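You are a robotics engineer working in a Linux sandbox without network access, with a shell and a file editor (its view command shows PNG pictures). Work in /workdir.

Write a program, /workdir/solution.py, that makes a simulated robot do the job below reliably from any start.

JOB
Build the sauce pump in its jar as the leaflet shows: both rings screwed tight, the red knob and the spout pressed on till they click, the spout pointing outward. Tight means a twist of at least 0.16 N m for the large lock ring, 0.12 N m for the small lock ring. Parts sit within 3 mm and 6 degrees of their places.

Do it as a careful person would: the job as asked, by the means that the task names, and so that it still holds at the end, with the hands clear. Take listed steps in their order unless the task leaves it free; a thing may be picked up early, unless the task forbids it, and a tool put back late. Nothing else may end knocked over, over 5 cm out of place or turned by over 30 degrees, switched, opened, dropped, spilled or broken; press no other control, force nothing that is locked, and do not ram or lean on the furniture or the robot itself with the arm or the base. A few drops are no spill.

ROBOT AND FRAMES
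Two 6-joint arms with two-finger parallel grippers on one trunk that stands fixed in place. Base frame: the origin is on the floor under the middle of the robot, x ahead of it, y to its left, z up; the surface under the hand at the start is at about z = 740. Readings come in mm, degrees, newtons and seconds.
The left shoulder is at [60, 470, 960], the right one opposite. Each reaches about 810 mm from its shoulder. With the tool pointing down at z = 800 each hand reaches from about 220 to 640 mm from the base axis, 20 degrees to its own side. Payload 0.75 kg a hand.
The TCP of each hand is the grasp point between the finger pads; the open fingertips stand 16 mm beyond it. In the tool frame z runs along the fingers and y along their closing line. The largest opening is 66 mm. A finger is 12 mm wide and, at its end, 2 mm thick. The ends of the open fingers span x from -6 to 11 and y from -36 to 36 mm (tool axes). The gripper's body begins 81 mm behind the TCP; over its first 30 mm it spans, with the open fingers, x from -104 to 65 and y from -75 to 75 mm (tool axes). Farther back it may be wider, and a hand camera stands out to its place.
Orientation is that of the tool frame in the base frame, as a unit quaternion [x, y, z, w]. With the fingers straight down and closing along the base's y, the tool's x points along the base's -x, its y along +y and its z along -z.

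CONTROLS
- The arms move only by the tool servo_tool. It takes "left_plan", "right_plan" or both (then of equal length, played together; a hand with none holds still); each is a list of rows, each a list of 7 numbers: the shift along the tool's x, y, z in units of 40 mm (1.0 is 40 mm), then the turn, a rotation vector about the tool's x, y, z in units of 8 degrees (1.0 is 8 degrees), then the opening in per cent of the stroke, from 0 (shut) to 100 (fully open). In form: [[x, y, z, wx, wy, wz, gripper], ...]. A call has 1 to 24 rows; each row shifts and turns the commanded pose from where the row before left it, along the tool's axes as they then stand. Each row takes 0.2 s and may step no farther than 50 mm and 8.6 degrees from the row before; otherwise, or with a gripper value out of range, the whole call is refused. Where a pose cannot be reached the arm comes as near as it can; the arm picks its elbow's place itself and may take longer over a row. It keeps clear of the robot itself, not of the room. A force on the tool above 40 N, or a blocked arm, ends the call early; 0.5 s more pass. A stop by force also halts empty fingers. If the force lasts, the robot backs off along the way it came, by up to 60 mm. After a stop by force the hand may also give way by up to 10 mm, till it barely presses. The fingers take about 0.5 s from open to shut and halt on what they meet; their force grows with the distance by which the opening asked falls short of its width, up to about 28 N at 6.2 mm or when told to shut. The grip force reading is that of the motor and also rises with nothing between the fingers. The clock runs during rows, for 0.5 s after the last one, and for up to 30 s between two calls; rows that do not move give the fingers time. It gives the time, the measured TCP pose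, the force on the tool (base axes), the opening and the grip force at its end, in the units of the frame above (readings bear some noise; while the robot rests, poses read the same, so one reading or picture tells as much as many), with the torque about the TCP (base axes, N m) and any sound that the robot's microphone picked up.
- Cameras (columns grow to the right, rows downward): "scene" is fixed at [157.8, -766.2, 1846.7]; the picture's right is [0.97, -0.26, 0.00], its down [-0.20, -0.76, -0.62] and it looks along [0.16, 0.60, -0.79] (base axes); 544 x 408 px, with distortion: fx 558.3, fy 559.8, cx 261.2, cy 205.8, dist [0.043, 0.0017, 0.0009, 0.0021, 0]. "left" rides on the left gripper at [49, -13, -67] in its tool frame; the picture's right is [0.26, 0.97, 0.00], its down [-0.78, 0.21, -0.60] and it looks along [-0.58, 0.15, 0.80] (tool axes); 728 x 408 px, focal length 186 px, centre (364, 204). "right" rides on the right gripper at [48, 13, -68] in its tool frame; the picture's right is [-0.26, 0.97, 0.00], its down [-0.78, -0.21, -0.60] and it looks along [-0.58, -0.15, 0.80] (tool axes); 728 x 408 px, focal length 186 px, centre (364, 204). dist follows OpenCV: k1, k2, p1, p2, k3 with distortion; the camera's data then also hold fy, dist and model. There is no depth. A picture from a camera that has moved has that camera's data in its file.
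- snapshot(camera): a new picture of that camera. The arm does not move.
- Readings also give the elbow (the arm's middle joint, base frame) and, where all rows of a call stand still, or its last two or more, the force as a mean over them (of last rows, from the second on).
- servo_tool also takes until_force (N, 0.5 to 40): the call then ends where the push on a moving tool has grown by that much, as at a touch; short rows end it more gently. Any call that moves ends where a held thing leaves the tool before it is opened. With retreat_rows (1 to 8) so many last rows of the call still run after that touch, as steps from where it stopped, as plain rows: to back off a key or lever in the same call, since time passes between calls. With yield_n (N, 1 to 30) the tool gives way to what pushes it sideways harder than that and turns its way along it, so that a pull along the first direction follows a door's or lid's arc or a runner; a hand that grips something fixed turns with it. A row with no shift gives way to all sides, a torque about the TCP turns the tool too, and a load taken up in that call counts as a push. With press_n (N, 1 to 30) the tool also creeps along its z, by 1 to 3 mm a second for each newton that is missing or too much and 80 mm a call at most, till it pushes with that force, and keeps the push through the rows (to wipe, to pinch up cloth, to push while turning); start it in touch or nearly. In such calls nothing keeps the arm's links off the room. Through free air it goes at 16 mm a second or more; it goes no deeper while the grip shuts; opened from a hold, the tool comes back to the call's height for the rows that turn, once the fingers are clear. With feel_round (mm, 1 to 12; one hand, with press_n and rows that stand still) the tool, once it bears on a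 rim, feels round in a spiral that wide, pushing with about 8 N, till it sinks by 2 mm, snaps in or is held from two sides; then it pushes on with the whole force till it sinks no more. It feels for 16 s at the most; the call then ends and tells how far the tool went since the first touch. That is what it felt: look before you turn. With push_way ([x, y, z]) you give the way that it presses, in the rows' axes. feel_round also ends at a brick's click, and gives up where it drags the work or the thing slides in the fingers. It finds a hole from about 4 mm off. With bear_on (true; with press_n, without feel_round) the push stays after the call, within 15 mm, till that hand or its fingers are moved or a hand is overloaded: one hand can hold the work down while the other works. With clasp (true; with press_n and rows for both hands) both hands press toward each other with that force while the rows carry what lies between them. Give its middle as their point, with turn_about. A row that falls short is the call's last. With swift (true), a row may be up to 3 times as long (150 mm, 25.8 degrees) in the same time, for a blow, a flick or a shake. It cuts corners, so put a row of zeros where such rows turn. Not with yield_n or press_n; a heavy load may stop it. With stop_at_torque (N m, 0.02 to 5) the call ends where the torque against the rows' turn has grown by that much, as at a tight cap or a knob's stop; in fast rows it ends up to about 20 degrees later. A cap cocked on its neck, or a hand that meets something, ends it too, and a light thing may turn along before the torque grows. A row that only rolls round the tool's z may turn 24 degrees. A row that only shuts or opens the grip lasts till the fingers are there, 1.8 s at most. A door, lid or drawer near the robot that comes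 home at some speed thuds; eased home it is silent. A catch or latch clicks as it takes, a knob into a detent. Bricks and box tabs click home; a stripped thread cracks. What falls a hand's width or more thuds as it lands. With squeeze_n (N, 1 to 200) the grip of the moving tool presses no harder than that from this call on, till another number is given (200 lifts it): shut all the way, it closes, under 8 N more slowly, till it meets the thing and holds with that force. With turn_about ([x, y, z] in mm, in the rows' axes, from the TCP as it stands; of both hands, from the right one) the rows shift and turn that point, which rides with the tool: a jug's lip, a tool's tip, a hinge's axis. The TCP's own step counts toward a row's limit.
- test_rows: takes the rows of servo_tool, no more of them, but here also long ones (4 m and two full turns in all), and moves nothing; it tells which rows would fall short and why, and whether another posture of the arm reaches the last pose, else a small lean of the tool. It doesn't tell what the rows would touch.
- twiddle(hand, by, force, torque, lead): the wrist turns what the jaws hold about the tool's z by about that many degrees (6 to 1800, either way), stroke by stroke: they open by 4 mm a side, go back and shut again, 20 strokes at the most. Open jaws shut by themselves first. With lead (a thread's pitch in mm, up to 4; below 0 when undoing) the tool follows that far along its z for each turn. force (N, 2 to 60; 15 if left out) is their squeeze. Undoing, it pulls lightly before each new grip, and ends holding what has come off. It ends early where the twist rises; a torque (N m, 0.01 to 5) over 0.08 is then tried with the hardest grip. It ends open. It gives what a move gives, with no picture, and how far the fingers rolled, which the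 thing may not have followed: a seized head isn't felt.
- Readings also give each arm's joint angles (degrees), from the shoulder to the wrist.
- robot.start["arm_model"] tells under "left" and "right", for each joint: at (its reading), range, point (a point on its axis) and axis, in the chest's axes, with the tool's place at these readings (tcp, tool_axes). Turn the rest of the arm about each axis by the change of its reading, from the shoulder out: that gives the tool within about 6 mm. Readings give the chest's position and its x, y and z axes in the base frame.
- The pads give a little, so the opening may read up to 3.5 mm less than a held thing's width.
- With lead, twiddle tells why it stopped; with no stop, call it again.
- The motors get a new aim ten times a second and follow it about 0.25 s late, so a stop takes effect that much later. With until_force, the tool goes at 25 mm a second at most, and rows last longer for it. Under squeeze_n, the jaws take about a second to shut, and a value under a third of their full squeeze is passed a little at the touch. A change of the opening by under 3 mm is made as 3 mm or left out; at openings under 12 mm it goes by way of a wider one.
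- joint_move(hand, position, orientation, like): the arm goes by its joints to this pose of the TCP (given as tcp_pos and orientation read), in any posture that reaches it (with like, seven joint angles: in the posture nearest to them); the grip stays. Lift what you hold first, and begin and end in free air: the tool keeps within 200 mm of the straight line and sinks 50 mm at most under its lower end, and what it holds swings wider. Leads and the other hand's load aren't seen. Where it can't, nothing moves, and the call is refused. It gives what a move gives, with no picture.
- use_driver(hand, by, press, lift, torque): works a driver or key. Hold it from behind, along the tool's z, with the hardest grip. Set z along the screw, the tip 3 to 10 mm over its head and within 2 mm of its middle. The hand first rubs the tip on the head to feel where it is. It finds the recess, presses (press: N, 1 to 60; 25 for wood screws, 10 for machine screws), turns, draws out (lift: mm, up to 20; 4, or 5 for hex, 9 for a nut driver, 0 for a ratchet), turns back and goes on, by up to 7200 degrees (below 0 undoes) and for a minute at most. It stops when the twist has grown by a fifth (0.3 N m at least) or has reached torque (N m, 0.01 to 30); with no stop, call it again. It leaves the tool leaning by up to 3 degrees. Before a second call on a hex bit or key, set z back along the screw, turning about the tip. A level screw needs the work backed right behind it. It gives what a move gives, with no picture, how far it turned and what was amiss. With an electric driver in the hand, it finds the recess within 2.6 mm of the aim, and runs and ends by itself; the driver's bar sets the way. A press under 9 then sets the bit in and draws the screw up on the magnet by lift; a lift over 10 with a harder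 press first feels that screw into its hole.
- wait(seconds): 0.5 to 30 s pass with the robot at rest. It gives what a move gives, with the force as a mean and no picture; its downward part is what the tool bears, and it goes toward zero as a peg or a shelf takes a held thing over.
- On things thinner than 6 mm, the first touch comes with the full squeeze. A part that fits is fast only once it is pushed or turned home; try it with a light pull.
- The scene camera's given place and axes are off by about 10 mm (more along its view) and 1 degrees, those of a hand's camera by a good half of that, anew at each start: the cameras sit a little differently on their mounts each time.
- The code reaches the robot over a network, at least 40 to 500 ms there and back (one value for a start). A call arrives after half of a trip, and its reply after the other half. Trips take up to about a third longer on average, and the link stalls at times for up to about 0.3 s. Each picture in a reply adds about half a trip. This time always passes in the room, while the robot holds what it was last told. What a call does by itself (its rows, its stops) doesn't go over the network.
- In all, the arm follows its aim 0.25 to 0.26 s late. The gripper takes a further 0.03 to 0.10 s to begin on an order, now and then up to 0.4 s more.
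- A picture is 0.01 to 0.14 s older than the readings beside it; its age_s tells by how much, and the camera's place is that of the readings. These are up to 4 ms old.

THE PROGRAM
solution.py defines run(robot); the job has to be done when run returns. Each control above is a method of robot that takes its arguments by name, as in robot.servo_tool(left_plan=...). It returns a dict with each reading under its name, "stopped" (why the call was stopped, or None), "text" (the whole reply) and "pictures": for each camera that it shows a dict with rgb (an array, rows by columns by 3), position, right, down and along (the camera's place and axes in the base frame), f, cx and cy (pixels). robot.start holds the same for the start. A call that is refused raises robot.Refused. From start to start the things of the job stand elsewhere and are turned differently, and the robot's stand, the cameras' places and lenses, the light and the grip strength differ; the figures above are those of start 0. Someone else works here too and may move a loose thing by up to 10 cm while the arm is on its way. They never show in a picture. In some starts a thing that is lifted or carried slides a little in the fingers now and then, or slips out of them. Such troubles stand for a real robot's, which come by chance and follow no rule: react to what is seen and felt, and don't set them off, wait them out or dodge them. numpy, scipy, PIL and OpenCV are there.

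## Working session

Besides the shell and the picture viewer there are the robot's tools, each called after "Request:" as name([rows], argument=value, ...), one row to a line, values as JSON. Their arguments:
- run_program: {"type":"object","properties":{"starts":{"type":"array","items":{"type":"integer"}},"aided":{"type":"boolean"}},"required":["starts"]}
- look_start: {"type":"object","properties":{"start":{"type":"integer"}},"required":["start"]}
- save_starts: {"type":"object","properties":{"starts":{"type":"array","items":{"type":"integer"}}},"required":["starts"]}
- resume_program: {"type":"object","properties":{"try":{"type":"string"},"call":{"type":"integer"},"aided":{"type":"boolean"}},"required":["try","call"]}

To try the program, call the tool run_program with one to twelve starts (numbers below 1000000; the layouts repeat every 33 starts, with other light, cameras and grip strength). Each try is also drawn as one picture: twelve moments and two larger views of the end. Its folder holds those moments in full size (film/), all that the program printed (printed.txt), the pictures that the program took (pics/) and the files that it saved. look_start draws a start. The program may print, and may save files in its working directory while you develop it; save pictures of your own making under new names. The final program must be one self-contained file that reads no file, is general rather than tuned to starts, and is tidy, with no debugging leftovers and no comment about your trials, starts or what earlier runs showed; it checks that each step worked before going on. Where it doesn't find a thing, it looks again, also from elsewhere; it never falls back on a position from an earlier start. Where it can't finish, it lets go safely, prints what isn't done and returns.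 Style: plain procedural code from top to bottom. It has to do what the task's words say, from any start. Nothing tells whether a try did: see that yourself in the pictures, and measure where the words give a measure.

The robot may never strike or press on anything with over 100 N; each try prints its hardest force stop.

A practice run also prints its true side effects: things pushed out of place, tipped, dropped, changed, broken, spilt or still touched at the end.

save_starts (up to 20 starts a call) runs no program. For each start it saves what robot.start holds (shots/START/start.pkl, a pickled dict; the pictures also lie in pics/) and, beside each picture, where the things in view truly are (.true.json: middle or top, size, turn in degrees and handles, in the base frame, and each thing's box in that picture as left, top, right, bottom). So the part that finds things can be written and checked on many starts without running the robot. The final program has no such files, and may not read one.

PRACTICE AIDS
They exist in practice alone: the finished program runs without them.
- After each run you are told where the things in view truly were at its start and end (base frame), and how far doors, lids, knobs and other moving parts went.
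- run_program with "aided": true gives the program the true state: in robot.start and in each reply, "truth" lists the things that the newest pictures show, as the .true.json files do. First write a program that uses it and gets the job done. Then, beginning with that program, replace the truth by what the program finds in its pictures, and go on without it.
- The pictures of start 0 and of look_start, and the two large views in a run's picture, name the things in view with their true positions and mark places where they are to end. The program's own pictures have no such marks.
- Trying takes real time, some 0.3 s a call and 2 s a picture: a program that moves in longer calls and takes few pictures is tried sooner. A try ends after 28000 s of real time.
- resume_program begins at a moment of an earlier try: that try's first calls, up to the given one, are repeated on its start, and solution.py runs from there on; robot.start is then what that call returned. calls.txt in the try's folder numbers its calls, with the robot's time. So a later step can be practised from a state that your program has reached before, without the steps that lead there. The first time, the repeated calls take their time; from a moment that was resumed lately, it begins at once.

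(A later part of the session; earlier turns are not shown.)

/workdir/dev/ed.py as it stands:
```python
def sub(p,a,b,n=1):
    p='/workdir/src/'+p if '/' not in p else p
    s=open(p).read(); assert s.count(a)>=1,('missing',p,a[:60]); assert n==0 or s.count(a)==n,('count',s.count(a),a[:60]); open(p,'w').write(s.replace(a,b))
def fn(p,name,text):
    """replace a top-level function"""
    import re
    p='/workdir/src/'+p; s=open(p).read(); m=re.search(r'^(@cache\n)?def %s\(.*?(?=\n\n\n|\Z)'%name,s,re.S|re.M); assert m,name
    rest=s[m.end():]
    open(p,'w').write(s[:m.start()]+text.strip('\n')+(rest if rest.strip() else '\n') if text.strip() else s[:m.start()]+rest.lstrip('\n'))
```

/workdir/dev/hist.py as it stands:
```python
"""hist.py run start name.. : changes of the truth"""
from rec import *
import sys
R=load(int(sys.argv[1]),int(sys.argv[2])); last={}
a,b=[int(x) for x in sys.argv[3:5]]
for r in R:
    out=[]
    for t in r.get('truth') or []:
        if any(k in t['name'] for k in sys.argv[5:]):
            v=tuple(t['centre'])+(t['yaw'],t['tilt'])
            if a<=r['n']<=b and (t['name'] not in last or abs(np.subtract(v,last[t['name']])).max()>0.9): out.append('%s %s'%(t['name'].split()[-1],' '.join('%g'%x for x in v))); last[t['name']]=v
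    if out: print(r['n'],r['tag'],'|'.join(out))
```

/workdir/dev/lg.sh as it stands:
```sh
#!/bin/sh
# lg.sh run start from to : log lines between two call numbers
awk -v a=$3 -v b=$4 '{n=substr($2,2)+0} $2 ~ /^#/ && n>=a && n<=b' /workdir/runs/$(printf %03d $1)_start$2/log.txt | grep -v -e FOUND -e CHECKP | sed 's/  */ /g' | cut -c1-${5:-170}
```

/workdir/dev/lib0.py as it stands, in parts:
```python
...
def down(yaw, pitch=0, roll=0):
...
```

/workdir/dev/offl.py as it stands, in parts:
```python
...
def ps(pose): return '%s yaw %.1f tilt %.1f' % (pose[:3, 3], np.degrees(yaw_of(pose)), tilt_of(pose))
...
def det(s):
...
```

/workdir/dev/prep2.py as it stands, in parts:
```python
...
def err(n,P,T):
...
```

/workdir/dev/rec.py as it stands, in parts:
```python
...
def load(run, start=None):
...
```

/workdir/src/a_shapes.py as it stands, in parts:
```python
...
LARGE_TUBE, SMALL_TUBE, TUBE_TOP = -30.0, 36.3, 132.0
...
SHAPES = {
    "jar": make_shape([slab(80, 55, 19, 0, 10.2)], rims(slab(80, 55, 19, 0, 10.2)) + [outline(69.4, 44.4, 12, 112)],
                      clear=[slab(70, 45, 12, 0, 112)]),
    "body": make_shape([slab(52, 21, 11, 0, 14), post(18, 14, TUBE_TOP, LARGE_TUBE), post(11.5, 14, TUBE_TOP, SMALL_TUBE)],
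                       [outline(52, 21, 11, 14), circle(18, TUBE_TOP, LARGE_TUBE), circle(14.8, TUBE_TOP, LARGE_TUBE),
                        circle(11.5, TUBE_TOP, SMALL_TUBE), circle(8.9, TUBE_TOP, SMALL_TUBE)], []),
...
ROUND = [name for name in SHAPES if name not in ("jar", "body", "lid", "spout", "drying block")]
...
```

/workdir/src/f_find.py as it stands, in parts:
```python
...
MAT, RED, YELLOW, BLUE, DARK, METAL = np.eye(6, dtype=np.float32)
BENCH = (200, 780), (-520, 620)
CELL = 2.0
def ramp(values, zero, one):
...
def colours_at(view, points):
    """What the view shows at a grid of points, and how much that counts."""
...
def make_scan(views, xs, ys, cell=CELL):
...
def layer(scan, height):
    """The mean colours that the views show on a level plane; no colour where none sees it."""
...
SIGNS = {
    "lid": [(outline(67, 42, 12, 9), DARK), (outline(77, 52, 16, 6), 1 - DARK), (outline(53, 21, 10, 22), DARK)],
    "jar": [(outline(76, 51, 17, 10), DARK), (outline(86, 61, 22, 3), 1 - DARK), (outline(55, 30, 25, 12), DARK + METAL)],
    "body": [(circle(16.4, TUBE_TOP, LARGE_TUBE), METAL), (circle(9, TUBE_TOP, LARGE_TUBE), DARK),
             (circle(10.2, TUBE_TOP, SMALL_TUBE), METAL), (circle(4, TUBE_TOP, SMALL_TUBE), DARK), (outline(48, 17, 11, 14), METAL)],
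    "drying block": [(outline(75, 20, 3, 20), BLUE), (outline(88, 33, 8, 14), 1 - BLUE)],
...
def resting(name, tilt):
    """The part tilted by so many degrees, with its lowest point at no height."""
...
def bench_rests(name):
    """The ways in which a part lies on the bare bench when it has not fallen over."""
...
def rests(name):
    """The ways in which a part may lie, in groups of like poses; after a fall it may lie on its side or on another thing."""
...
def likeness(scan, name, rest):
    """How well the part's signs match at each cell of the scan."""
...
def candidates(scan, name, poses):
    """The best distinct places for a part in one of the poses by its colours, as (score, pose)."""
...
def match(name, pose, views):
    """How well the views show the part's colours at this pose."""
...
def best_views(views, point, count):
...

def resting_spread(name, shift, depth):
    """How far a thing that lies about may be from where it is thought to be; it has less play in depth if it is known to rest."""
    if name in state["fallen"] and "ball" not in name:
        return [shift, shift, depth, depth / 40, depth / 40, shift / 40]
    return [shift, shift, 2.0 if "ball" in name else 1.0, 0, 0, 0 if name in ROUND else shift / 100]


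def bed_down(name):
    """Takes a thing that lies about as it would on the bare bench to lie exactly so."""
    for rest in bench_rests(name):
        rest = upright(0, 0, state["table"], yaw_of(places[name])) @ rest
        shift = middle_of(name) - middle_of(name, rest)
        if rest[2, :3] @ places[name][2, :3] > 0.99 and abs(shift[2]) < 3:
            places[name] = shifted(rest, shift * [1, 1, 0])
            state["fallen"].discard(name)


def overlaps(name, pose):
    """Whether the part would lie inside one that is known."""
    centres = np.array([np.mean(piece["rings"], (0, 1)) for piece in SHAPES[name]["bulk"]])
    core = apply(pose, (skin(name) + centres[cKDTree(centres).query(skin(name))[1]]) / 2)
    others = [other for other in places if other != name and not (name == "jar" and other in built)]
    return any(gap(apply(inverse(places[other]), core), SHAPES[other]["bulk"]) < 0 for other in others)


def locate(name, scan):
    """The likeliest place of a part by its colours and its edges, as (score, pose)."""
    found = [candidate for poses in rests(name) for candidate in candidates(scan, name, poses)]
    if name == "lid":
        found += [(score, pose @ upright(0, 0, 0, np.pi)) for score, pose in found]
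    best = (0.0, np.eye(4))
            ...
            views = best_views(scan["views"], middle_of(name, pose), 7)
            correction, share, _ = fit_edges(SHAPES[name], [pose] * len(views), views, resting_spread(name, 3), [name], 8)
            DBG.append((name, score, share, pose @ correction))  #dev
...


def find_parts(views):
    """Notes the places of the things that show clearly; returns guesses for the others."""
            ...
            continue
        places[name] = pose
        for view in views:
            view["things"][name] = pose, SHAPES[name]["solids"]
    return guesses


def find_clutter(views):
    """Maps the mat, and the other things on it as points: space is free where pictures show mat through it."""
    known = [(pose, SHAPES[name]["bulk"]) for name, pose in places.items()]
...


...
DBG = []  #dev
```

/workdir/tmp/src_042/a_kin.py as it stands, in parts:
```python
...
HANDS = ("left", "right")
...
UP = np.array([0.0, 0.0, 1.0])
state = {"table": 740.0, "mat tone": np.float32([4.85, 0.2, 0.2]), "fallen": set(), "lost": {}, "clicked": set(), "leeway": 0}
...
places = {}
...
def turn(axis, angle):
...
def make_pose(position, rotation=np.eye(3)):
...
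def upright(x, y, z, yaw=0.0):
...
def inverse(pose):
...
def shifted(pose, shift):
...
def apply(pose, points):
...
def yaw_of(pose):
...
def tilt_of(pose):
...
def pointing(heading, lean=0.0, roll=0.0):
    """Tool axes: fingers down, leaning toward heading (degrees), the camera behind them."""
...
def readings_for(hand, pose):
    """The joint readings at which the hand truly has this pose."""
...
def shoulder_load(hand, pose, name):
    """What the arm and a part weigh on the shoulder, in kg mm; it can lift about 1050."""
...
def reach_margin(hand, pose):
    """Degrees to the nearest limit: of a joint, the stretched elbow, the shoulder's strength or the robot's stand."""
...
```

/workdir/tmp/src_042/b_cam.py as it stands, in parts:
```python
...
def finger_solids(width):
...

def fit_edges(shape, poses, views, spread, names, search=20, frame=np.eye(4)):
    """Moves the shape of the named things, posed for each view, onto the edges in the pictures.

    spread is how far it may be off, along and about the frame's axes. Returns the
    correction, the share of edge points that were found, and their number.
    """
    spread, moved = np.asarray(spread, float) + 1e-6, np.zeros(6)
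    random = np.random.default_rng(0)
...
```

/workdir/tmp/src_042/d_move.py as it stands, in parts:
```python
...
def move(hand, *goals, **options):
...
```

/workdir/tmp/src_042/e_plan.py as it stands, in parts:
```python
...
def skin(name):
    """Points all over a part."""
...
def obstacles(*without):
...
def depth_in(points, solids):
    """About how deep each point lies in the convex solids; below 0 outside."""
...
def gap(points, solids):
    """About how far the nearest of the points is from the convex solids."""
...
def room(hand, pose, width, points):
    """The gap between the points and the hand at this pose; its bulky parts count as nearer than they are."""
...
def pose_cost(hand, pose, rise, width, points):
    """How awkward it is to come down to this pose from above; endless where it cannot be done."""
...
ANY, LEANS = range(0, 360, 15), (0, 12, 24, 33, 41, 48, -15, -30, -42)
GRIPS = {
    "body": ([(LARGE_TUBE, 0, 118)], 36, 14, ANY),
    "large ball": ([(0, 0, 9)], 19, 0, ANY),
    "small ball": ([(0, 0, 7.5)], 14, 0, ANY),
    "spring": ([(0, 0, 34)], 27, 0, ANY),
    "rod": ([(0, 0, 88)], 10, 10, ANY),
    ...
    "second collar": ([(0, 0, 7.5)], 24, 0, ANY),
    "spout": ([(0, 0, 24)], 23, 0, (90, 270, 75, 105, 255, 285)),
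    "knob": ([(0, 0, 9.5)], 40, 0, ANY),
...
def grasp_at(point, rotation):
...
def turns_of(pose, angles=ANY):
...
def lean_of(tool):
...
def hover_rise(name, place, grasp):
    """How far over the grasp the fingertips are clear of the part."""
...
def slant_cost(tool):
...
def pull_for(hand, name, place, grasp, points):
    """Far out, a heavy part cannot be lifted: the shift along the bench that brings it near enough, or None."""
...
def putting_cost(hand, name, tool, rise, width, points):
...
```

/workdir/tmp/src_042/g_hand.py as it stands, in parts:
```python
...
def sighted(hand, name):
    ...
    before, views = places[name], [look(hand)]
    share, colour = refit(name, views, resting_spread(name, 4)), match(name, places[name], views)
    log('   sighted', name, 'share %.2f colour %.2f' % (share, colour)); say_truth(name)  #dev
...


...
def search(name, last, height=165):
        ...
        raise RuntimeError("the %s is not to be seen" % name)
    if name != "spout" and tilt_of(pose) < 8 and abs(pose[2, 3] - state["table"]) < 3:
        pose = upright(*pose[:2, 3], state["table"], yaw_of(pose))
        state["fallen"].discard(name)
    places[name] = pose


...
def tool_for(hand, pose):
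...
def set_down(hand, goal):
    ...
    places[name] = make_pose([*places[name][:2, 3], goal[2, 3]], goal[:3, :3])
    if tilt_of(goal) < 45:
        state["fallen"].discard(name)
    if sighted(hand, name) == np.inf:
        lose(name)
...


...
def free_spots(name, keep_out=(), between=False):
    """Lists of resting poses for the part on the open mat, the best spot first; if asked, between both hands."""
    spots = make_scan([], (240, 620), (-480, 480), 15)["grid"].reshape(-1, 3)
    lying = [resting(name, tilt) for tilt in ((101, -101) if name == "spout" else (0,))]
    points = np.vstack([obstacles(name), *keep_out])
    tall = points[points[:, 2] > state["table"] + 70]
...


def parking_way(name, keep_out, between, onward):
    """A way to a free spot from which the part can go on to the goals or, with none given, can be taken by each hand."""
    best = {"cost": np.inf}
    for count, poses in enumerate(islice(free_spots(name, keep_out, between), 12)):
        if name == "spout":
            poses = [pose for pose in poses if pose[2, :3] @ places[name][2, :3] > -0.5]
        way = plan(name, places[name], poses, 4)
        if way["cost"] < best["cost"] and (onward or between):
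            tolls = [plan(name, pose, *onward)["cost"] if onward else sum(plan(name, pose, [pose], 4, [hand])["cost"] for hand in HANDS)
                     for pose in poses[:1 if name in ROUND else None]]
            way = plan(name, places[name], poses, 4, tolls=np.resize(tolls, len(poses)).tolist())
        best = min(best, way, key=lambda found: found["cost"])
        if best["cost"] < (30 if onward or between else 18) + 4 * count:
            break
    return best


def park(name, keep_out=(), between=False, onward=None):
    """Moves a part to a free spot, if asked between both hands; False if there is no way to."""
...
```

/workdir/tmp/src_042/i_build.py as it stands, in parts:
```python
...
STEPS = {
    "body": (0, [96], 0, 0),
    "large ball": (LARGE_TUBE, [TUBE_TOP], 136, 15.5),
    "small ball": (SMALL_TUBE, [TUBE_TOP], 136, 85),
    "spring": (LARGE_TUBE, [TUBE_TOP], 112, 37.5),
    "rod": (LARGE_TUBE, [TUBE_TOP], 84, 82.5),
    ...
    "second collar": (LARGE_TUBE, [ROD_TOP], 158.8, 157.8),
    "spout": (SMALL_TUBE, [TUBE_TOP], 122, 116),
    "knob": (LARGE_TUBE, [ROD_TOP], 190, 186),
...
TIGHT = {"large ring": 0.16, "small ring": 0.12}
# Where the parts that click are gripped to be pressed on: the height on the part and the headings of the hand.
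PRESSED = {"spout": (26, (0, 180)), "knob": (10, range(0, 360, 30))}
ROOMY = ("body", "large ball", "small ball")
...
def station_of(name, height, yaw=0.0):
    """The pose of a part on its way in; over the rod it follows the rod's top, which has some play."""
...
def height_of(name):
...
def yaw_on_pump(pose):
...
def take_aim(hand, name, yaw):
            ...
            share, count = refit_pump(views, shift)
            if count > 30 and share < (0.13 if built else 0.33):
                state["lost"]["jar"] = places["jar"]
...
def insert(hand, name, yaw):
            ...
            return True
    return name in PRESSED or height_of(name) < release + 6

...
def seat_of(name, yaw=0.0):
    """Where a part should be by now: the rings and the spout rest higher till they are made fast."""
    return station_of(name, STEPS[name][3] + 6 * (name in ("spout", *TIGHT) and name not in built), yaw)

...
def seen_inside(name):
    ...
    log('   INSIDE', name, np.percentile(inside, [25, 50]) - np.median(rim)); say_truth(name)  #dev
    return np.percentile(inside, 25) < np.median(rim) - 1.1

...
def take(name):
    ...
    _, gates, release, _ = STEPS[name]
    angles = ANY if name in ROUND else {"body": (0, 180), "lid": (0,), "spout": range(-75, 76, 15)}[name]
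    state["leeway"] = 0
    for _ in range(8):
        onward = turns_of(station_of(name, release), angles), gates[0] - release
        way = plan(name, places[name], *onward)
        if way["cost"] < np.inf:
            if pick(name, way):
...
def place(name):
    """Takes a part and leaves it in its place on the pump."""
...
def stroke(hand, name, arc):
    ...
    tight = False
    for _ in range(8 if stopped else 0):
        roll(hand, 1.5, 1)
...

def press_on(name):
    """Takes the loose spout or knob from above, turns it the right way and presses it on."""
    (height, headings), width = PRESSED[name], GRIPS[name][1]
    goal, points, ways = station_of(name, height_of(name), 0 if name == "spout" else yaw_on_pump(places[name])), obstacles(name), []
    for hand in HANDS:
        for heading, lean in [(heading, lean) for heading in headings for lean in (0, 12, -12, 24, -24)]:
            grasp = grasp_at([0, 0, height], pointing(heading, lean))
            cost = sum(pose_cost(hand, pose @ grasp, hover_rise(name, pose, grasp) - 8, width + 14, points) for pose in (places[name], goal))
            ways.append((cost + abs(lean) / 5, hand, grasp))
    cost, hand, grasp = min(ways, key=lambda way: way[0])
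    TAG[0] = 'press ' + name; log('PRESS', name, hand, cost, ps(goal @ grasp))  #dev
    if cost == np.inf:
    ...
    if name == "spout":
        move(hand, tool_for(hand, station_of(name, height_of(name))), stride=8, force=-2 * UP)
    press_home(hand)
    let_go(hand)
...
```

```bash
cd /workdir/dev; python - <<'E'
from ed import *
fn('f_find.py','resting_spread','''
def resting_spread(name, shift, sink):
    """How far a thing that lies about may be from where it is thought to be."""
    if name == "spout" or name in state["fallen"] and "ball" not in name:
        return [shift, shift, sink, sink / 40, sink / 40, shift / 60]
    return [shift, shift, 2.0 if "ball" in name else 1.0, 0, 0, 0 if name in ROUND else shift / 100]
''')
sub('f_find.py','resting_spread(name, 3)','resting_spread(name, 3, 3)')
sub('g_hand.py','resting_spread(name, 4)','resting_spread(name, 4, 0.7)')
sub('b_cam.py','search=20, frame=np.eye(4)):','search, frame=None):')
sub('b_cam.py','''    spread is how far it may be off, along and about the frame's axes. Returns the
    correction, the share of edge points that were found, and their number.
    """
''','''    spread is how far it may be off, along and about the axes of the frame, or else of the room.
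    Returns the correction, the share of edge points that were found, and their number.
    """
    frame = make_pose(0 * UP, poses[0][:3, :3].T) if frame is None else frame
''')
sub('g_hand.py','''    if name != "spout" and tilt_of(pose) < 8 and abs(pose[2, 3] - state["table"]) < 3:
        pose = upright(*pose[:2, 3], state["table"], yaw_of(pose))
        state["fallen"].discard(name)
    places[name] = pose
''','''    places[name] = pose
    bed_down(name)
''')
sub('g_hand.py','''    if tilt_of(goal) < 45:
        state["fallen"].discard(name)
''','''    state["fallen"].discard(name)
''')
sub('g_hand.py','''    lying = [resting(name, tilt) for tilt in ((101, -101) if name == "spout" else (0,))]
    points = np.vstack([obstacles(name), *keep_out])''','''    lying, points = bench_rests(name), np.vstack([obstacles(name), *keep_out])''')
sub('i_build.py','''    find_clutter(views)
    state["lost"]''','''    if "spout" in places:
        bed_down("spout")
    find_clutter(views)
    state["lost"]''')
# grasps
sub('e_plan.py','''"spout": ([(0, 0, 24)], 23, 0, (90, 270, 75, 105, 255, 285)),''','''"spout": ([(0, 0, 23)], 22, 0, ANY),''')
fn('e_plan.py','grasps','''
@cache
def grasps(name, level):
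    """Poses of the hand in the part's frame, each with the part's width there, for a part whose pose has this third row."""
    points, width, floor, headings = GRIPS[name]
    up = np.array(level[:3])
    if name != "spout" and up[2] > 0.7:
        return [(grasp_at([x, y, max(z, floor + 6.5 + 0.07 * abs(lean))], pointing(heading, lean)), width)
                for x, y, z in points for heading in headings for lean in LEANS]
    frames, found = [(make_pose([LARGE_TUBE, 0, 50] if name == "body" else points[0]), width)], []
    if name == "spout":
        frames.append((make_pose([28, 0, 58], turn(1, np.pi / 2)), 12))
    for frame, across in frames:
        tips = np.vstack([piece["rings"][1] for piece in finger_solids(across + 12)])
        for grasp in [frame @ grasp_at(0 * UP, pointing(heading, lean)) for heading in headings for lean in range(-140, 141, 8)]:
            sunk = state["table"] + 0.5 - level[3] - (apply(grasp, tips) @ up).min()
            if sunk < 3.5 and abs(grasp[:3, 1] @ up) < 0.3:
                found.append((shifted(grasp, max(sunk, 0) * up), across))
    return found
''')
fn('e_plan.py','plan','''
def task_for(name, goals, rise, hands=HANDS):
    """What is to be done with a part: to bring it down by the rise to one of the goals. The task keeps the costs found for it."""
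    return {"name": name, "goals": goals, "rise": rise, "hands": hands, "around": obstacles(name), "known": {}}


def goal_costs(task, hand, grasp, width):
    costs = []
    for goal in task["goals"]:
        key = hand, ((goal @ grasp).round(1) + 0.0).tobytes()
        if key not in task["known"]:
            task["known"][key] = putting_cost(hand, task["name"], goal @ grasp, task["rise"], width, task["around"])
        costs.append(task["known"][key])
    return np.array(costs)


def plan(task, place, tolls=0):
    """The least awkward way to take the part from a place and do the task; its cost is endless where there is none.

    Each goal may have a toll for what follows from there.
    """
    name, best = task["name"], {"cost": np.inf}
    scene = np.vstack([task["around"], apply(place, skin(name))])
    options = [(slant_cost(place @ grasp), grasp, width) for grasp, width in grasps(name, tuple(place[2].round(3)))]
    for slant, grasp, width in sorted(options, key=lambda option: option[0]):
        for hand in task["hands"] if slant < best["cost"] and lean_of(place @ grasp) < 55 else []:
            if reach_margin(hand, place @ grasp) < 1.5:
                continue
            putting = goal_costs(task, hand, grasp, width) + tolls
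            cost = slant + putting.min() + min(shoulder_load(hand, place @ grasp, name) / 965, 1.04) ** 40
            if cost < best["cost"]:
                cost += pose_cost(hand, place @ grasp, hover_rise(name, place, grasp), width + 12, scene)
            pull = pull_for(hand, name, place, grasp, task["around"]) if cost < best["cost"] else None
            if pull is not None and cost + np.linalg.norm(pull) / 8 < best["cost"]:
                best = {"cost": cost + np.linalg.norm(pull) / 8, "hand": hand, "grasp": grasp, "width": width, "pull": pull,
                        "goal": task["goals"][putting.argmin()]}
    return best
''')
fn('g_hand.py','parking_way','''
def parking_way(name, keep_out, between, onward):
    """A way to a free spot from which the part can go on as the onward task asks or, with none, can be taken by each hand."""
    best = {"cost": np.inf}
    for count, poses in enumerate(islice(free_spots(name, keep_out, between), 12)):
        if name == "spout" and abs(places[name][2, 1]) > 0.9:
            poses = [pose for pose in poses if pose[2, 1] * places[name][2, 1] > 0]
        task = task_for(name, poses, 4)
        way = plan(task, places[name]) if poses else best
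        if way["cost"] < best["cost"] and (onward or between):
            tolls = [plan(onward, pose)["cost"] if onward else sum(plan(task_for(name, [pose], 4, [hand]), pose)["cost"] for hand in HANDS)
                     for pose in poses[:1 if name in ROUND else None]]
            way = plan(task, places[name], np.array(tolls))
        best = min(best, way, key=lambda found: found["cost"])
        if best["cost"] < (30 if onward or between else 18) + 4 * count:
            break
    return best
''')
sub('i_build.py','''        onward = turns_of(station_of(name, release), angles), gates[0] - release
        way = plan(name, places[name], *onward)
''','''        onward = task_for(name, turns_of(station_of(name, release), angles), gates[0] - release)
        way = plan(onward, places[name], np.abs(angles) / 60 * (name == "spout"))
''')
sub('i_build.py','range(-75, 76, 15)','range(-135, 136, 15)')
sub('i_build.py','"spout": (SMALL_TUBE, [TUBE_TOP], 122, 116)','"spout": (SMALL_TUBE, [TUBE_TOP], 118, 116)')
sub('i_build.py','"spout": (26, (0, 180))','"spout": (24.5, (0, 180))')
sub('i_build.py','return name in PRESSED or height_of(name) < release + 6','return name == "knob" or height_of(name) < release + 6')
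sub('i_build.py','''the rings and the spout rest higher till they are made fast."""
    return station_of(name, STEPS[name][3] + 6 * (name in ("spout", *TIGHT) and name not in built), yaw)''',
'''the rings rest higher till they are screwed down."""
    return station_of(name, STEPS[name][3] + 6 * (name in TIGHT and name not in built), yaw)''')
sub('i_build.py','''    goal, points, ways = station_of(name, height_of(name), 0 if name == "spout" else yaw_on_pump(places[name])), obstacles(name), []
    for hand in HANDS:
        for heading, lean in [(heading, lean) for heading in headings for lean in (0, 12, -12, 24, -24)]:
            grasp = grasp_at([0, 0, height], pointing(heading, lean))
            cost = sum(pose_cost(hand, pose @ grasp, hover_rise(name, pose, grasp) - 8, width + 14, points) for pose in (places[name], goal))
            ways.append((cost + abs(lean) / 5, hand, grasp))
    cost, hand, grasp = min(ways, key=lambda way: way[0])
''','''    goal, points, ways = station_of(name, height_of(name), yaw_on_pump(places[name])), obstacles(name), []
    for hand in HANDS:
        for heading, lean in [(heading, lean) for heading in headings for lean in (0, 12, -12, 24, -24)]:
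            grasp = grasp_at([0, 0, height], pointing(heading, lean))
            tools = [pose @ grasp for pose in (outward_turn(name) if name == "spout" else [goal])]
            cost = max(pose_cost(hand, tool, hover_rise(name, goal, grasp) - 8, width + 14, points) for tool in tools)
            unbroken = all(abs(np.diff([readings_for(hand, tool)[5] for tool in tools])) < 1)
            ways.append((cost + abs(lean) / 8 if unbroken else np.inf, hand, grasp))
    cost, hand, grasp = min(ways, key=lambda way: way[0])
''')
sub('i_build.py','''        move(hand, tool_for(hand, station_of(name, height_of(name))), stride=8, force=-2 * UP)
''','''        move(hand, *(tool_for(hand, pose) for pose in outward_turn(name)[1:]), stride=8, force=-2 * UP)
''')
sub('i_build.py','''def press_on(name):''','''def outward_turn(name):
    """The poses through which the spout turns in its tube till it points outward."""
    yaw = yaw_on_pump(places[name])
    return [station_of(name, height_of(name), part) for part in np.linspace(yaw, 0, int(abs(yaw) / 0.25) + 2)]


def press_on(name):''')
# minor
sub('i_build.py','share < (0.13 if built else 0.33)','share < (0.13 if built else 0.26)')
sub('i_build.py','np.median(rim) - 1.1','np.median(rim) - (0.8 if name == "spring" else 1.1)')
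E
grep -n "fit_edges(\|plan(" ../src/*.py; grep -h INSIDE ../runs/04[12]*/log.txt | sed 's/  */ /g'; ./lg.sh 42 101 380 520 | grep -A40 "SCREW large" | grep -v truth | tail -32
```

```text
../src/b_cam.py:123:def fit_edges(shape, poses, views, spread, names, search, frame=None):
../src/c_calib.py:8:    tries = [(start, *fit_edges(shape, [view["tool"] @ start for view in views], views, [4, 4, 4] + [0.007] * 3, ["fingers"], 40))
../src/e_plan.py:214:def plan(task, place, tolls=0):
../src/f_find.py:218:            correction, share, _ = fit_edges(SHAPES[name], [pose] * len(views), views, resting_spread(name, 3, 3), [name], 8)
../src/g_hand.py:5:    correction, share, count = fit_edges(SHAPES[name], [places[name]] * len(views), views, spread, [name], search)
../src/g_hand.py:18:    correction, share, count = fit_edges(SHAPES[name], [pose], [view], spread, [name], 14, frame)
../src/g_hand.py:26:        found, score, _ = fit_edges(SHAPES[name], [pose @ slip], [view], spread, [name], 10, frame)
../src/g_hand.py:248:        way = plan(task, places[name]) if poses else best
../src/g_hand.py:250:            tolls = [plan(onward, pose)["cost"] if onward else sum(plan(task_for(name, [pose], 4, [hand]), pose)["cost"] for hand in HANDS)
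../src/g_hand.py:252:            way = plan(task, places[name], np.array(tolls))
../src/i_build.py:68:        correction, share, count = fit_edges(shape, [frame] * len(views), views, [spread, spread, 0.5, 0, 0, spread / 80], names, search)
../src/i_build.py:240:        way = plan(onward, places[name], np.abs(angles) / 60 * (name == "spout"))
 311.7 #159 INSIDE large ball [-2.08 -1.92]
 344.9 #181 INSIDE small ball [-1.73 -1.44]
 427.4 #230 INSIDE spring [-1.42 -1.12]
 260.4 #159 INSIDE large ball [-1.99 -1.91]
 291.6 #183 INSIDE small ball [-1.68 -1.47]
 327.1 #212 INSIDE spring [-1.66 -1.22]
 291.1 #180 INSIDE large ball [-1.88 -1.8 ]
 332.3 #206 INSIDE small ball [-1.95 -1.81]
 366.1 #233 INSIDE spring [-1.34 -1.06]
 221.9 #136 INSIDE large ball [-1.9 -1.85]
 254.7 #161 INSIDE small ball [-1.64 -1.2 ]
 284.1 #185 INSIDE spring [-1.62 -1.11]
 383.6 #252 INSIDE large ball [-1.81 -1.6 ]
 420.3 #277 INSIDE small ball [-1.48 -1.16]
 455.2 #307 INSIDE spring [-1.19 -0.84]
 274.6 #139 INSIDE large ball [-2.04 -1.96]
 322.4 #166 INSIDE small ball [-1.7 -1.61]
 360.4 #190 INSIDE spring [-1.76 -1.23]
 255.2 #159 INSIDE large ball [-2.11 -2.06]
 289.8 #185 INSIDE small ball [-1.79 -1.44]
 326.3 #214 INSIDE spring [-1.86 -1.57]
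 818.7 #444 more 14.8 [0.27, -0.15, 0.28]
--
 862.9 #479 SCREW large ring right 320
 867.1 #482 pump [ 482.04 -273.79 757.23] yaw -4.4 tilt 0.0 moved [-0.59 -0.73 0. ] share 0.33 n 222
 867.1 #482 pump [ 481.95 -273.55 757.17] yaw -4.2 tilt 0.0 moved [-0.11 0.23 -0.06] share 0.33 n 126
 872.1 #485 settled 0 [ 0.29 -0.37 -0.43]
 873.6 #487 >> servo_tool stopped in row 3 (right hand): the torque grew by the amount asked; the commanded pose is now the measured one ['stopped in row 3 (right hand): 
 875.1 #487 stroke 21 stopped in row 3 (right hand): the torque grew by the amount asked; the commanded pose is now the measured one moment 0.0 [-0.04, -0.03, -0.21] [2.2
 876.4 #488 more 21.2 [-0.02, -0.04, -0.04]
 877.7 #489 more 22.2 [0.05, 0.03, 0.06]
 879.0 #490 more 23.1 [0.1, -0.04, 0.14]
 880.3 #491 more 23.9 [0.22, -0.09, 0.3]
 881.6 #492 more 24.8 [0.04, -0.1, 0.36]
 889.4 #498 settled 3 [0.81 0.53 0.87]
 891.1 #500 >> servo_tool stopped in row 2 (right hand): the torque grew by the amount asked; the commanded pose is now the measured one ['stopped in row 2 (right hand): 
 892.4 #500 stroke 5 stopped in row 2 (right hand): the torque grew by the amount asked; the commanded pose is now the measured one moment 0.07 [-0.15, -0.01, -0.25] [ 3.
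 893.6 #501 more 4.2 [-0.08, 0.05, -0.16]
 895.0 #502 more 4.8 [-0.09, -0.01, -0.02]
 896.2 #503 more 5.9 [-0.2, -0.14, 0.09]
 897.5 #504 more 6.5 [-0.06, -0.14, 0.22]
 898.8 #505 more 7.2 [-0.04, -0.03, 0.32]
 904.9 #509 total 32
 906.9 #512 pump [ 479.15 -275.44 757.34] yaw -5.7 tilt 0.0 moved [-2.66 -2.08 0.11] share 0.31 n 355
 906.9 #512 pump [ 479.32 -274.9 757.43] yaw -5.4 tilt 0.0 moved [0.12 0.55 0.1 ] share 0.37 n 181
 906.9 #512 refit large ring [ 449.53 -271.7 871.81] yaw -5.4 tilt 0.1 moved [0.04 0.37 2.38] share 0.41 n 169
 906.9 #512 SEAT large ring 2.4 tilt 0.1 share 0.41 yaw -0.0
 906.9 #512 RELAY small ring
 906.9 #512 PICK small ring right cost 14.8 [616.68 -64.42 759.15] yaw -135.0 tilt 147.0 [0. 0. 0.]
 923.4 #515 refit small ring [618.85 -61.7 740.34] yaw 0.0 tilt 0.0 moved [-0.88 -0.33 0.51] share 0.32 n 151
 923.4 #515 sighted small ring share 0.32 colour 1.00
 925.4 #517 refit small ring [618.88 -61.81 741.24] yaw -0.0 tilt 0.0 moved [ 0.03 -0.11 0.9 ] share 0.33 n 159
 925.4 #517 sighted small ring share 0.33 colour 1.00
```

```bash
cd /workdir/dev; ./lg.sh 42 101 400 478 150 | grep -v -e 'truth jar' -e '>>' -e pump | sed -n '/SCREW large/,$p' | sed 's/stopped in row.*measured one/STOP/' | head -60; ./lg.sh 42 101 400 478 400 | grep stroke | sed 's/stopped in row.*measured one/STOP/'
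```

```text
 750.1 #405 stroke 320 None moment -0.03 [-0.11, 0.17, 0.05] [3.5 2.7 2.7] 47.5
 764.0 #411 stroke 320 None moment -0.01 [0.03, 0.18, 0.01] [-0.5 0.4 0.2] 46.4
 778.2 #417 stroke 319 None moment 0.01 [0.15, -0.13, 0.03] [ 2.4 0.5 -2.5] 46.8
 789.0 #422 stroke 125 STOP moment -0.01 [0.01, -0.16, -0.27] [-1.1 -0.7 0.3] 46.3
 808.3 #436 stroke 7 STOP moment -0.02 [0.02, -0.08, -0.25] [-1.9 -1.6 3. ] 46.1
 826.3 #450 stroke 6 STOP moment -0.03 [0.03, -0.14, -0.27] [-1.6 -0.8 0. ] 46.6
 844.4 #464 stroke 7 STOP moment 0.0 [-0.01, -0.19, -0.22] [-1.7 0.1 1. ] 46.3
```

```bash
cd /workdir/dev; ./lg.sh 42 101 422 478 120 | grep -e more -e TROUBLE -e total -e SEAT | cut -d' ' -f3- | paste - - - ; for s in 103 105 107 110 111 117 120; do echo $s $(grep -e ' more' -e total ../runs/042_start$s/log.txt | sed 's/.*total.*/|/; s/.*more \([-0-9.]*\) .*, \([-0-9.]*\)\]/\1:\2/' ); done; grep -h "the large lock ring\|lock ring" ../runs/042_start101/*.txt | head
```

```text
#423 more 125.0 [-0.07, 0.14, -0.1]	#424 more 125.3 [0.02, 0.19, 0.08]	#425 more 126.8 [-0.01, 0.15, 0.14]
#426 more 128.2 [0.01, 0.19, 0.14]	#427 more 128.9 [-0.06, 0.18, 0.24]	#428 more 130.2 [0.02, 0.25, 0.25]
#429 more 131.4 [-0.03, 0.18, 0.27]	#430 more 133.1 [0.02, 0.21, 0.29]	#437 more 6.5 [0.16, -0.26, -0.01]
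#438 more 7.0 [-0.07, 0.21, 0.06]	#439 more 8.6 [-0.04, 0.22, 0.09]	#440 more 9.9 [0.0, 0.2, 0.16]
#441 more 10.6 [0.26, -0.11, 0.25]	#442 more 11.8 [0.22, -0.15, 0.3]	#443 more 13.2 [-0.02, 0.21, 0.24]
#444 more 14.8 [0.27, -0.15, 0.28]	#451 more 5.7 [-0.13, -0.2, -0.18]	#452 more 5.8 [-0.11, -0.05, 0.11]
#453 more 7.5 [0.08, -0.09, 0.08]	#454 more 8.4 [0.08, -0.11, 0.12]	#455 more 10.2 [0.03, 0.0, 0.12]
#456 more 11.5 [-0.03, -0.06, 0.12]	#457 more 12.8 [0.03, -0.1, 0.18]	#458 more 13.6 [0.03, -0.1, 0.24]
#465 more 6.8 [-0.14, 0.14, -0.1]	#466 more 7.0 [-0.14, 0.17, 0.12]	#467 more 8.7 [-0.12, 0.15, 0.13]
#468 more 9.6 [0.06, -0.15, 0.15]	#469 more 10.5 [0.05, -0.01, 0.26]	#470 more 12.1 [0.1, -0.01, 0.28]
#471 more 13.6 [0.1, -0.03, 0.27]	#472 more 14.8 [0.1, -0.1, 0.27]	#476 total 1135
103 136.8:0.08 138.2:0.1 139.0:0.18 140.2:0.28 140.5:0.48 | 6.5:0.06 7.4:0.12 8.8:0.13 9.9:0.2 11.0:0.23 12.9:0.2 14.1:0.24 16.1:0.21 12.7:-0.05 14.2:-0.06 15.8:-0.01 17.1:0.02 18.0:0.03 19.6:0.12 21.1:0.09 21.8:0.14 10.3:0.09 11.6:0.12 12.8:0.1 13.6:0.25 14.6:0.31 |
105 121.6:-0.12 121.9:0.06 123.2:0.1 124.6:0.1 125.9:0.14 127.2:0.18 129.1:0.15 130.8:0.13 21.9:0.02 22.9:0.11 24.0:0.13 24.3:0.33 | 137.9:0.02 138.9:0.1 139.8:0.13 141.2:0.15 142.5:0.23 143.6:0.22 145.1:0.25 146.6:0.28 |
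107 123.9:-0.02 124.6:0.06 125.8:0.1 127.0:0.18 127.5:0.34 | 106.4:-0.06 107.4:0.04 108.5:0.13 109.7:0.23 110.2:0.39 |
110
111 121.8:0.05 122.9:0.06 123.6:0.18 124.2:0.27 125.0:0.42 | 14.4:-0.03 15.1:0.13 16.8:0.07 17.2:0.22 18.6:0.25 19.8:0.31 |
117 122.8:0.08 124.3:0.08 125.4:0.12 126.0:0.25 126.3:0.45 | 126.7:-0.03 127.5:0.05 128.7:0.13 130.0:0.25 131.6:0.21 132.3:0.34 |
120 120.3:-0.05 120.5:0.14 122.2:0.12 123.4:0.16 124.8:0.2 126.3:0.2 127.6:0.19 129.3:0.2 8.0:-0.01 8.7:0.1 9.8:0.17 10.8:0.23 12.0:0.27 13.7:0.27 14.9:0.29 16.5:0.33 | 84.1:0.01 84.9:0.11 86.4:0.17 87.6:0.22 88.5:0.21 90.6:0.14 91.6:0.29 |
```

```bash
cd /workdir/dev; python hist.py 42 101 417 510 "large lock" "pump jar" "pump body" | cut -c1-150; python rows.py 2>/dev/null | head -3; python - <<'E'
from show import *
R=load(42,101)
for r in R:
    if 420<=r['n']<=432 and 'clock' in r: print(r['n'],r['right_moment'],r['right_wrist_force'],r['right_finger_force'],r['right_grip_width'],r['right_joint angles'])
print([t for t in R[430]['truth'] if 'large lock' in t['name']])
E
ls ../runs/042_start101; tail -5 ../runs/042_start101/printed.txt
```

```text
417 screw large ring jar 483 -268 796 -2 0|body 482 -269 823 -2 0|ring 452 -268 883 -141 0
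418 screw large ring body 482 -269 822 -2 0|ring 453 -268 883 -141 0
422 screw large ring body 484 -268 822 0 0|ring 454 -267 883 107 0
424 screw large ring body 484 -268 822 -1 0
425 screw large ring body 484 -268 822 -2 0|ring 454 -267 882 105 0
426 screw large ring body 484 -268 822 -3 0|ring 454 -266 882 104 0
427 screw large ring body 484 -268 822 -4 0
428 screw large ring ring 454 -266 882 102 0
429 screw large ring ring 454 -266 882 101 0
430 screw large ring ring 454 -266 882 99 0
431 screw large ring ring 454 -266 882 100 0
436 screw large ring body 484 -268 822 0 0|ring 454 -267 883 107 0
437 screw large ring ring 454 -268 882 107 0
438 screw large ring body 484 -268 822 -1 0|ring 454 -267 882 107 0
439 screw large ring body 484 -268 822 -2 0|ring 454 -266 882 106 0
440 screw large ring body 484 -268 822 -4 0|ring 454 -266 882 104 0
442 screw large ring ring 454 -266 882 102 0
443 screw large ring ring 454 -266 882 101 0
444 screw large ring ring 454 -266 882 99 0
449 screw large ring ring 454 -267 882 100 0
450 screw large ring body 484 -268 822 0 0|ring 454 -268 882 104 0
453 screw large ring body 484 -269 822 -2 0|ring 454 -268 882 102 0
454 screw large ring body 484 -269 822 -3 0|ring 454 -267 882 102 0
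455 screw large ring ring 454 -267 882 101 0
456 screw large ring body 484 -268 822 -3 0
457 screw large ring body 484 -268 822 -4 0|ring 454 -266 882 101 0
458 screw large ring ring 454 -266 882 100 0
463 screw large ring ring 454 -267 882 101 0
464 screw large ring body 484 -268 822 0 0|ring 454 -268 882 107 0
466 screw large ring body 484 -268 822 -1 0
467 screw large ring body 484 -268 822 -2 0|ring 454 -267 882 105 0
468 screw large ring body 484 -269 822 -3 0|ring 454 -267 882 104 0
469 screw large ring body 484 -268 822 -4 0|ring 454 -266 882 104 0
470 screw large ring ring 454 -266 882 102 0
471 screw large ring ring 454 -266 882 100 0
472 screw large ring ring 454 -266 882 99 0
486 screw large ring ring 454 -267 882 100 0
487 screw large ring body 482 -268 822 0 0|ring 452 -268 882 96 0
489 screw large ring body 482 -269 822 -1 0|ring 452 -268 882 95 0
490 screw large ring body 482 -269 822 -2 0
491 screw large ring body 482 -269 822 -3 0|ring 452 -267 882 94 0
492 screw large ring body 482 -268 822 -4 0|ring 452 -266 883 93 0
493 screw large ring body 483 -268 822 -4 0|ring 453 -266 882 93 0
499 screw large ring body 482 -268 822 -4 0|ring 452 -266 882 93 0
500 screw large ring jar 482 -270 796 -4 0|body 481 -270 822 -2 0|ring 450 -269 883 98 0
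502 screw large ring body 480 -270 822 -3 0
503 screw large ring body 480 -271 822 -4 0|ring 450 -269 883 97 0
504 screw large ring ring 450 -268 883 96 0
505 screw large ring body 480 -270 822 -5 0
506 screw large ring body 481 -270 822 -5 0|ring 451 -267 882 96 0
420 [-0.02, -0.04, 0.01] [-3.6, -2.3, -0.4] 0.1 56.9 [28.1, 20.9, 0.0, 92.7, -1.6, 64.6, -160.0]
421 [-0.07, -0.15, -0.01] [-3.3, -1.3, -0.2] 20.1 47.7 [28.1, 21.0, 0.0, 92.4, -1.5, 64.9, -160.0]
422 [0.01, -0.16, -0.27] [-1.1, -0.7, 0.3] 20.0 46.3 [28.1, 21.0, 0.0, 92.4, -1.5, 65.0, -35.1]
423 [-0.07, 0.14, -0.1] [0.1, -1.4, 3.2] 19.5 46.3 [28.1, 21.0, 0.0, 92.4, -1.5, 65.0, -35.0]
424 [0.02, 0.19, 0.08] [-0.1, 0.1, 2.4] 19.5 46.3 [28.1, 21.0, 0.0, 92.4, -1.5, 65.0, -34.8]
425 [-0.01, 0.15, 0.14] [1.3, 0.0, 1.7] 19.5 46.3 [28.2, 21.0, 0.0, 92.4, -1.5, 64.9, -33.1]
426 [0.01, 0.19, 0.14] [0.5, 0.8, 1.1] 19.2 46.3 [28.2, 21.0, 0.0, 92.4, -1.5, 64.9, -31.8]
427 [-0.06, 0.18, 0.24] [0.0, -0.3, 0.9] 19.5 46.3 [28.3, 21.0, 0.0, 92.4, -1.5, 64.9, -31.1]
428 [0.02, 0.25, 0.25] [-0.1, -0.2, 1.7] 19.8 46.3 [28.3, 21.0, 0.0, 92.4, -1.5, 64.9, -29.8]
429 [-0.03, 0.18, 0.27] [1.1, 0.0, 1.2] 19.7 46.3 [28.3, 21.0, 0.0, 92.4, -1.5, 64.9, -28.6]
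430 [0.02, 0.21, 0.29] [1.4, -0.7, 1.7] 20.1 46.3 [28.3, 21.0, 0.0, 92.4, -1.6, 64.9, -27.0]
431 [0.07, -0.07, 0.0] [-2.4, -1.7, -0.8] 0.0 57.2 [28.3, 21.0, 0.0, 92.4, -1.6, 65.1, -25.0]
432 [-0.02, 0.05, -0.01] [-0.6, -0.2, 0.8] 0.0 57.2 [28.3, 21.0, 0.0, 92.4, -1.6, 64.9, -157.4]
[{'name': 'large lock ring', 'centre': [454.0, -266.0, 882.0], 'size': [48.0, 48.0, 28.0], 'yaw': 99.0, 'tilt': 0, 'foot_top_z': [868.0, 896.0]}]
calls.txt
ck_137.pkl
ck_159.pkl
ck_181.pkl
ck_230.pkl
ck_278.pkl
ck_332.pkl
ck_361.pkl
ck_48.pkl
ck_512.pkl
ck_600.pkl
ck_627.pkl
ck_651.pkl
ck_695.pkl
ck_723.pkl
film
film.png
log.txt
pics
printed.txt
rec.pkl
solution.py
the jar is not where it was
the large ring does not get tight
The pump is built.
```

```bash
cd /workdir/dev; python - <<'E'
from ed import *
sub('i_build.py','for _ in range(8 if stopped else 0):','for _ in range(16 if stopped else 0):')
E
cat prep2.py par.sh
```

```text
"""caches detection + clutter in tmp/det_<s>.pkl"""
from offl import *
cv2.setNumThreads(1)
def err(n,P,T):
    c=apply(P,(31,0,33) if n=='spout' else (0,0,0))[:2]
    d=min(np.linalg.norm(c-T[m]['centre'][:2]) for m in T if m==n or 'collar' in n and 'collar' in m)
    if n in('lid','body','spout') and abs(wrap(yaw_of(P)-np.radians(T[n]['yaw'])))>.25: d+=100
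    return d
for s in map(int,sys.argv[1:]):
    V,T=sv(s); t0=time.time(); DBG.clear(); find_parts(V); find_clutter(V)
    pickle.dump((dict(places),[(n,a,b,P,err(n,P,T)) for n,a,b,P in DBG],state['clutter'],state['mat'],state['mat tone']),open(f'/workdir/tmp/det_{s}.pkl','wb'))
    print(s,'%.0fs'%(time.time()-t0),len(state['clutter']),[n for n,P in places.items() if err(n,P,T)>18],flush=True)
#!/bin/sh
# par.sh script starts... : runs on two cores
export OMP_NUM_THREADS=1 OPENBLAS_NUM_THREADS=1
s=$1; shift; cd /workdir; echo "$@" | tr ' ' '\n' | xargs -P2 -n1 python3 $s 2>&1 | sort -n -s -k1,1
```

```bash
cd /workdir/dev; python - <<'E'
s=open('prep2.py').read()
s=s.replace("find_parts(V); find_clutter(V)","state['table']=740.; G=find_parts(V); state['table']=np.median([pose[2, 3] for name, pose in places.items() if name != 'spout']); P0=places.get('spout',G.get('spout')); 'spout' in places and bed_down('spout'); find_clutter(V)")
s=s.replace("flush=True","list(G),'spout %.2f'%max(a*b for n,a,b,P in DBG if n=='spout'),'junk %.2f'%max([0]+[a*b for n,a,b,P in DBG if n=='spout' and err(n,P,T)>25]),'z %.1f tilt %.1f'%(P0[2,3]-state['table'],tilt_of(P0)),'bedded',places.get('spout') is not P0,'min %.2f'%min(max(a*b for n,a,b,P in DBG if n==m) for m in SIGNS),flush=True")
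open('prep2.py','w').write(s)
E
time ./par.sh dev/prep2.py $(seq 99 131)
```

```text
99 23s 10630 [] [] spout 0.32 junk 0.07 z 14.9 tilt 99.2 bedded True min 0.20
100 23s 8983 [] [] spout 0.29 junk 0.09 z 18.1 tilt 102.4 bedded True min 0.21
101 24s 7926 [] [] spout 0.33 junk 0.11 z 15.7 tilt 101.4 bedded True min 0.27
102 22s 12027 [] [] spout 0.29 junk 0.03 z 15.3 tilt 100.9 bedded True min 0.22
103 25s 13106 [] [] spout 0.38 junk 0.09 z 16.5 tilt 99.6 bedded True min 0.23
104 27s 12116 [] [] spout 0.46 junk 0.11 z 16.0 tilt 100.9 bedded True min 0.17
105 23s 11595 [] [] spout 0.41 junk 0.11 z 17.4 tilt 99.0 bedded True min 0.20
106 23s 10751 [] [] spout 0.37 junk 0.09 z 15.7 tilt 98.9 bedded True min 0.19
107 23s 10371 [] [] spout 0.36 junk 0.07 z 15.4 tilt 100.0 bedded True min 0.17
108 26s 9123 [] [] spout 0.34 junk 0.09 z 15.0 tilt 99.5 bedded True min 0.24
109 23s 10863 [] [] spout 0.43 junk 0.14 z 16.6 tilt 100.6 bedded True min 0.24
110 27s 12412 [] ['spout'] spout 0.09 junk 0.09 z 4.9 tilt 44.9 bedded True min 0.09
111 26s 11071 [] [] spout 0.33 junk 0.02 z 15.9 tilt 98.5 bedded True min 0.19
112 25s 10947 [] [] spout 0.40 junk 0.14 z 16.8 tilt 100.5 bedded True min 0.31
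113 27s 11456 [] [] spout 0.29 junk 0.10 z 16.9 tilt 99.7 bedded True min 0.23
114 25s 11015 [] [] spout 0.32 junk 0.03 z 14.7 tilt 97.7 bedded True min 0.19
115 23s 12090 [] [] spout 0.37 junk 0.13 z 16.8 tilt 100.4 bedded True min 0.27
116 26s 8502 [] [] spout 0.45 junk 0.05 z 16.4 tilt 101.3 bedded True min 0.21
117 28s 7618 [] [] spout 0.39 junk 0.11 z 17.9 tilt 102.1 bedded True min 0.22
118 28s 11663 [] [] spout 0.31 junk 0.09 z 16.8 tilt 100.6 bedded True min 0.20
119 27s 11584 [] [] spout 0.30 junk 0.08 z 15.7 tilt 100.3 bedded True min 0.21
120 27s 11504 [] [] spout 0.37 junk 0.14 z 16.4 tilt 99.0 bedded True min 0.26
121 25s 13877 [] [] spout 0.41 junk 0.14 z 18.2 tilt 100.5 bedded True min 0.28
122 28s 7880 [] [] spout 0.36 junk 0.09 z 16.2 tilt 99.6 bedded True min 0.19
123 27s 11541 [] [] spout 0.41 junk 0.02 z 17.2 tilt 101.7 bedded True min 0.27
124 30s 10856 [] [] spout 0.42 junk 0.02 z 16.7 tilt 100.0 bedded True min 0.17
125 27s 12277 [] [] spout 0.37 junk 0.13 z 16.1 tilt 100.1 bedded True min 0.26
126 27s 10658 [] [] spout 0.36 junk 0.00 z 17.3 tilt 100.8 bedded True min 0.25
127 31s 12158 [] [] spout 0.44 junk 0.10 z 16.4 tilt 99.4 bedded True min 0.22
128 30s 12108 [] [] spout 0.32 junk 0.03 z 16.2 tilt 98.6 bedded True min 0.21
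129 31s 11917 [] [] spout 0.30 junk 0.07 z 16.3 tilt 102.0 bedded True min 0.17
130 29s 10655 [] [] spout 0.39 junk 0.11 z 15.9 tilt 99.9 bedded True min 0.27
131 29s 13100 [] ['body'] spout 0.38 junk 0.10 z 16.1 tilt 99.1 bedded True min 0.15
real	7m29.230s
user	14m16.643s
sys	0m14.027s
```

```bash
cd /workdir/dev; cat > t58.py <<'E'
from offl import *
V,T=det(110); c=np.array(T['spout']['centre'])
state['table']=740.
scan=make_scan(V,*BENCH)
R=turn(2,np.radians(-47.5))@turn(0,np.radians(-24))@turn(1,.5); P=make_pose([473.5,-283.8,744],R); vs=best_views(V,c,7)
cor,sh,n=fit_edges(SHAPES['spout'],[P]*7,vs,resting_spread('spout',3,3),['spout'],8); Q=P@cor
print(sh,ps(Q),np.degrees(Rotation.from_matrix(Q[:3,:3]).as_euler('ZXY')),match('spout',Q,V),overlaps('spout',Q))
for points,colour in SIGNS['spout']:
    found=[colours_at(view,apply(Q,points)[None]) for view in V]
    print((sum((shown * weight[...,None]).sum((0,1)) for shown, weight in found) + 0.007) / (sum(f[1].sum() for f in found) + 0.01))
G=rests('spout')[0]; cell=((Q[:2,3]-[200,-520])/2).round().astype(int)
o=sorted([(likeness(scan,'spout',r)[cell[0]-4:cell[0]+5,cell[1]-4:cell[1]+5].max(),k) for k,r in enumerate(G)])[::-1][:3]
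for s,k in o: print(s,ps(G[k]))
print(ramp(ndimage.grey_closing(ndimage.uniform_filter(layer(scan, 3) @ MAT, 10), int(130 / CELL)), 0.3, 0.6)[tuple(cell)])
for s,p in candidates(scan,'spout',G): print(s,ps(p))
E
python t58.py
```

```text
0.4910167167210676 [ 473.31 -284.49  745.23] yaw -58.7 tilt 35.8 [-46.87 -24.63  26.78] 0.41905606 False
[0.08 0.   0.   0.   0.   0.8 ]
[0.04 0.   0.   0.01 0.01 0.87]
[0.22 0.   0.   0.47 0.03 0.24]
[0.05 0.   0.   0.   0.94 0.  ]
[0.1  0.   0.   0.   0.48 0.21]
0.52192646 [0. 0. 6.] yaw -55.0 tilt 37.3
0.48549992 [0. 0. 6.] yaw -61.0 tilt 37.3
0.46715948 [0. 0. 6.] yaw -49.0 tilt 37.3
1.0
0.46495367638669116 [ 708. -148.  746.] yaw 103.0 tilt 37.3
0.4625952039143975 [ 762.   -238.    757.06] yaw 78.0 tilt 101.0
0.4614248229614354 [710. -62. 746.] yaw -130.7 tilt 55.7
0.44511936658169377 [ 708. -194.  746.] yaw 25.0 tilt 37.3
0.44028458214481525 [ 708. -102.  746.] yaw 130.7 tilt 55.7
0.4362063653177941 [776.   176.   757.06] yaw -90.0 tilt 101.0
```

```bash
cd /workdir/dev; python - <<'E'
from ed import *
sub('f_find.py','''    return any(gap(apply(inverse(places[other]), core), SHAPES[other]["bulk"]) < 0 for other in others)''',
'''    return any(np.mean(depth_in(apply(inverse(places[other]), core), SHAPES[other]["bulk"]) > 0) > 0.2 * (name == "spout") for other in others)''')
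E
cat >> t58.py <<'E'
DBG.clear(); print(locate('spout',scan)[0])
for d in DBG: print(d[1],d[2],ps(d[3]))
places['spout']=Q
E
python t58.py | tail -14
```

```text
1.0
0.5209167877546186 [ 470. -284.  746.] yaw -55.0 tilt 37.3
0.46495367638669116 [ 708. -148.  746.] yaw 103.0 tilt 37.3
0.4625952039143975 [ 762.   -238.    757.06] yaw 78.0 tilt 101.0
0.4614248229614354 [710. -62. 746.] yaw -130.7 tilt 55.7
0.44511936658169377 [ 708. -194.  746.] yaw 25.0 tilt 37.3
0.44028458214481525 [ 708. -102.  746.] yaw 130.7 tilt 55.7
0.25252317450170747
0.5209167877546186 0.4847668196492455 [ 472.74 -285.03  745.48] yaw -58.8 tilt 36.6
0.46495367638669116 0.15153606248217044 [ 709.7  -149.89  748.47] yaw 100.0 tilt 31.5
0.4625952039143975 0.14910666950041504 [ 762.87 -235.59  757.47] yaw 78.4 tilt 99.0
0.4614248229614354 0.14530641902421668 [707.97 -62.3  743.59] yaw -130.7 tilt 57.2
0.44511936658169377 0.19687947626955749 [ 710.36 -194.29  745.27] yaw 26.1 tilt 44.9
0.44028458214481525 0.15338028067182283 [ 708.23 -104.32  748.82] yaw 128.8 tilt 51.3
```

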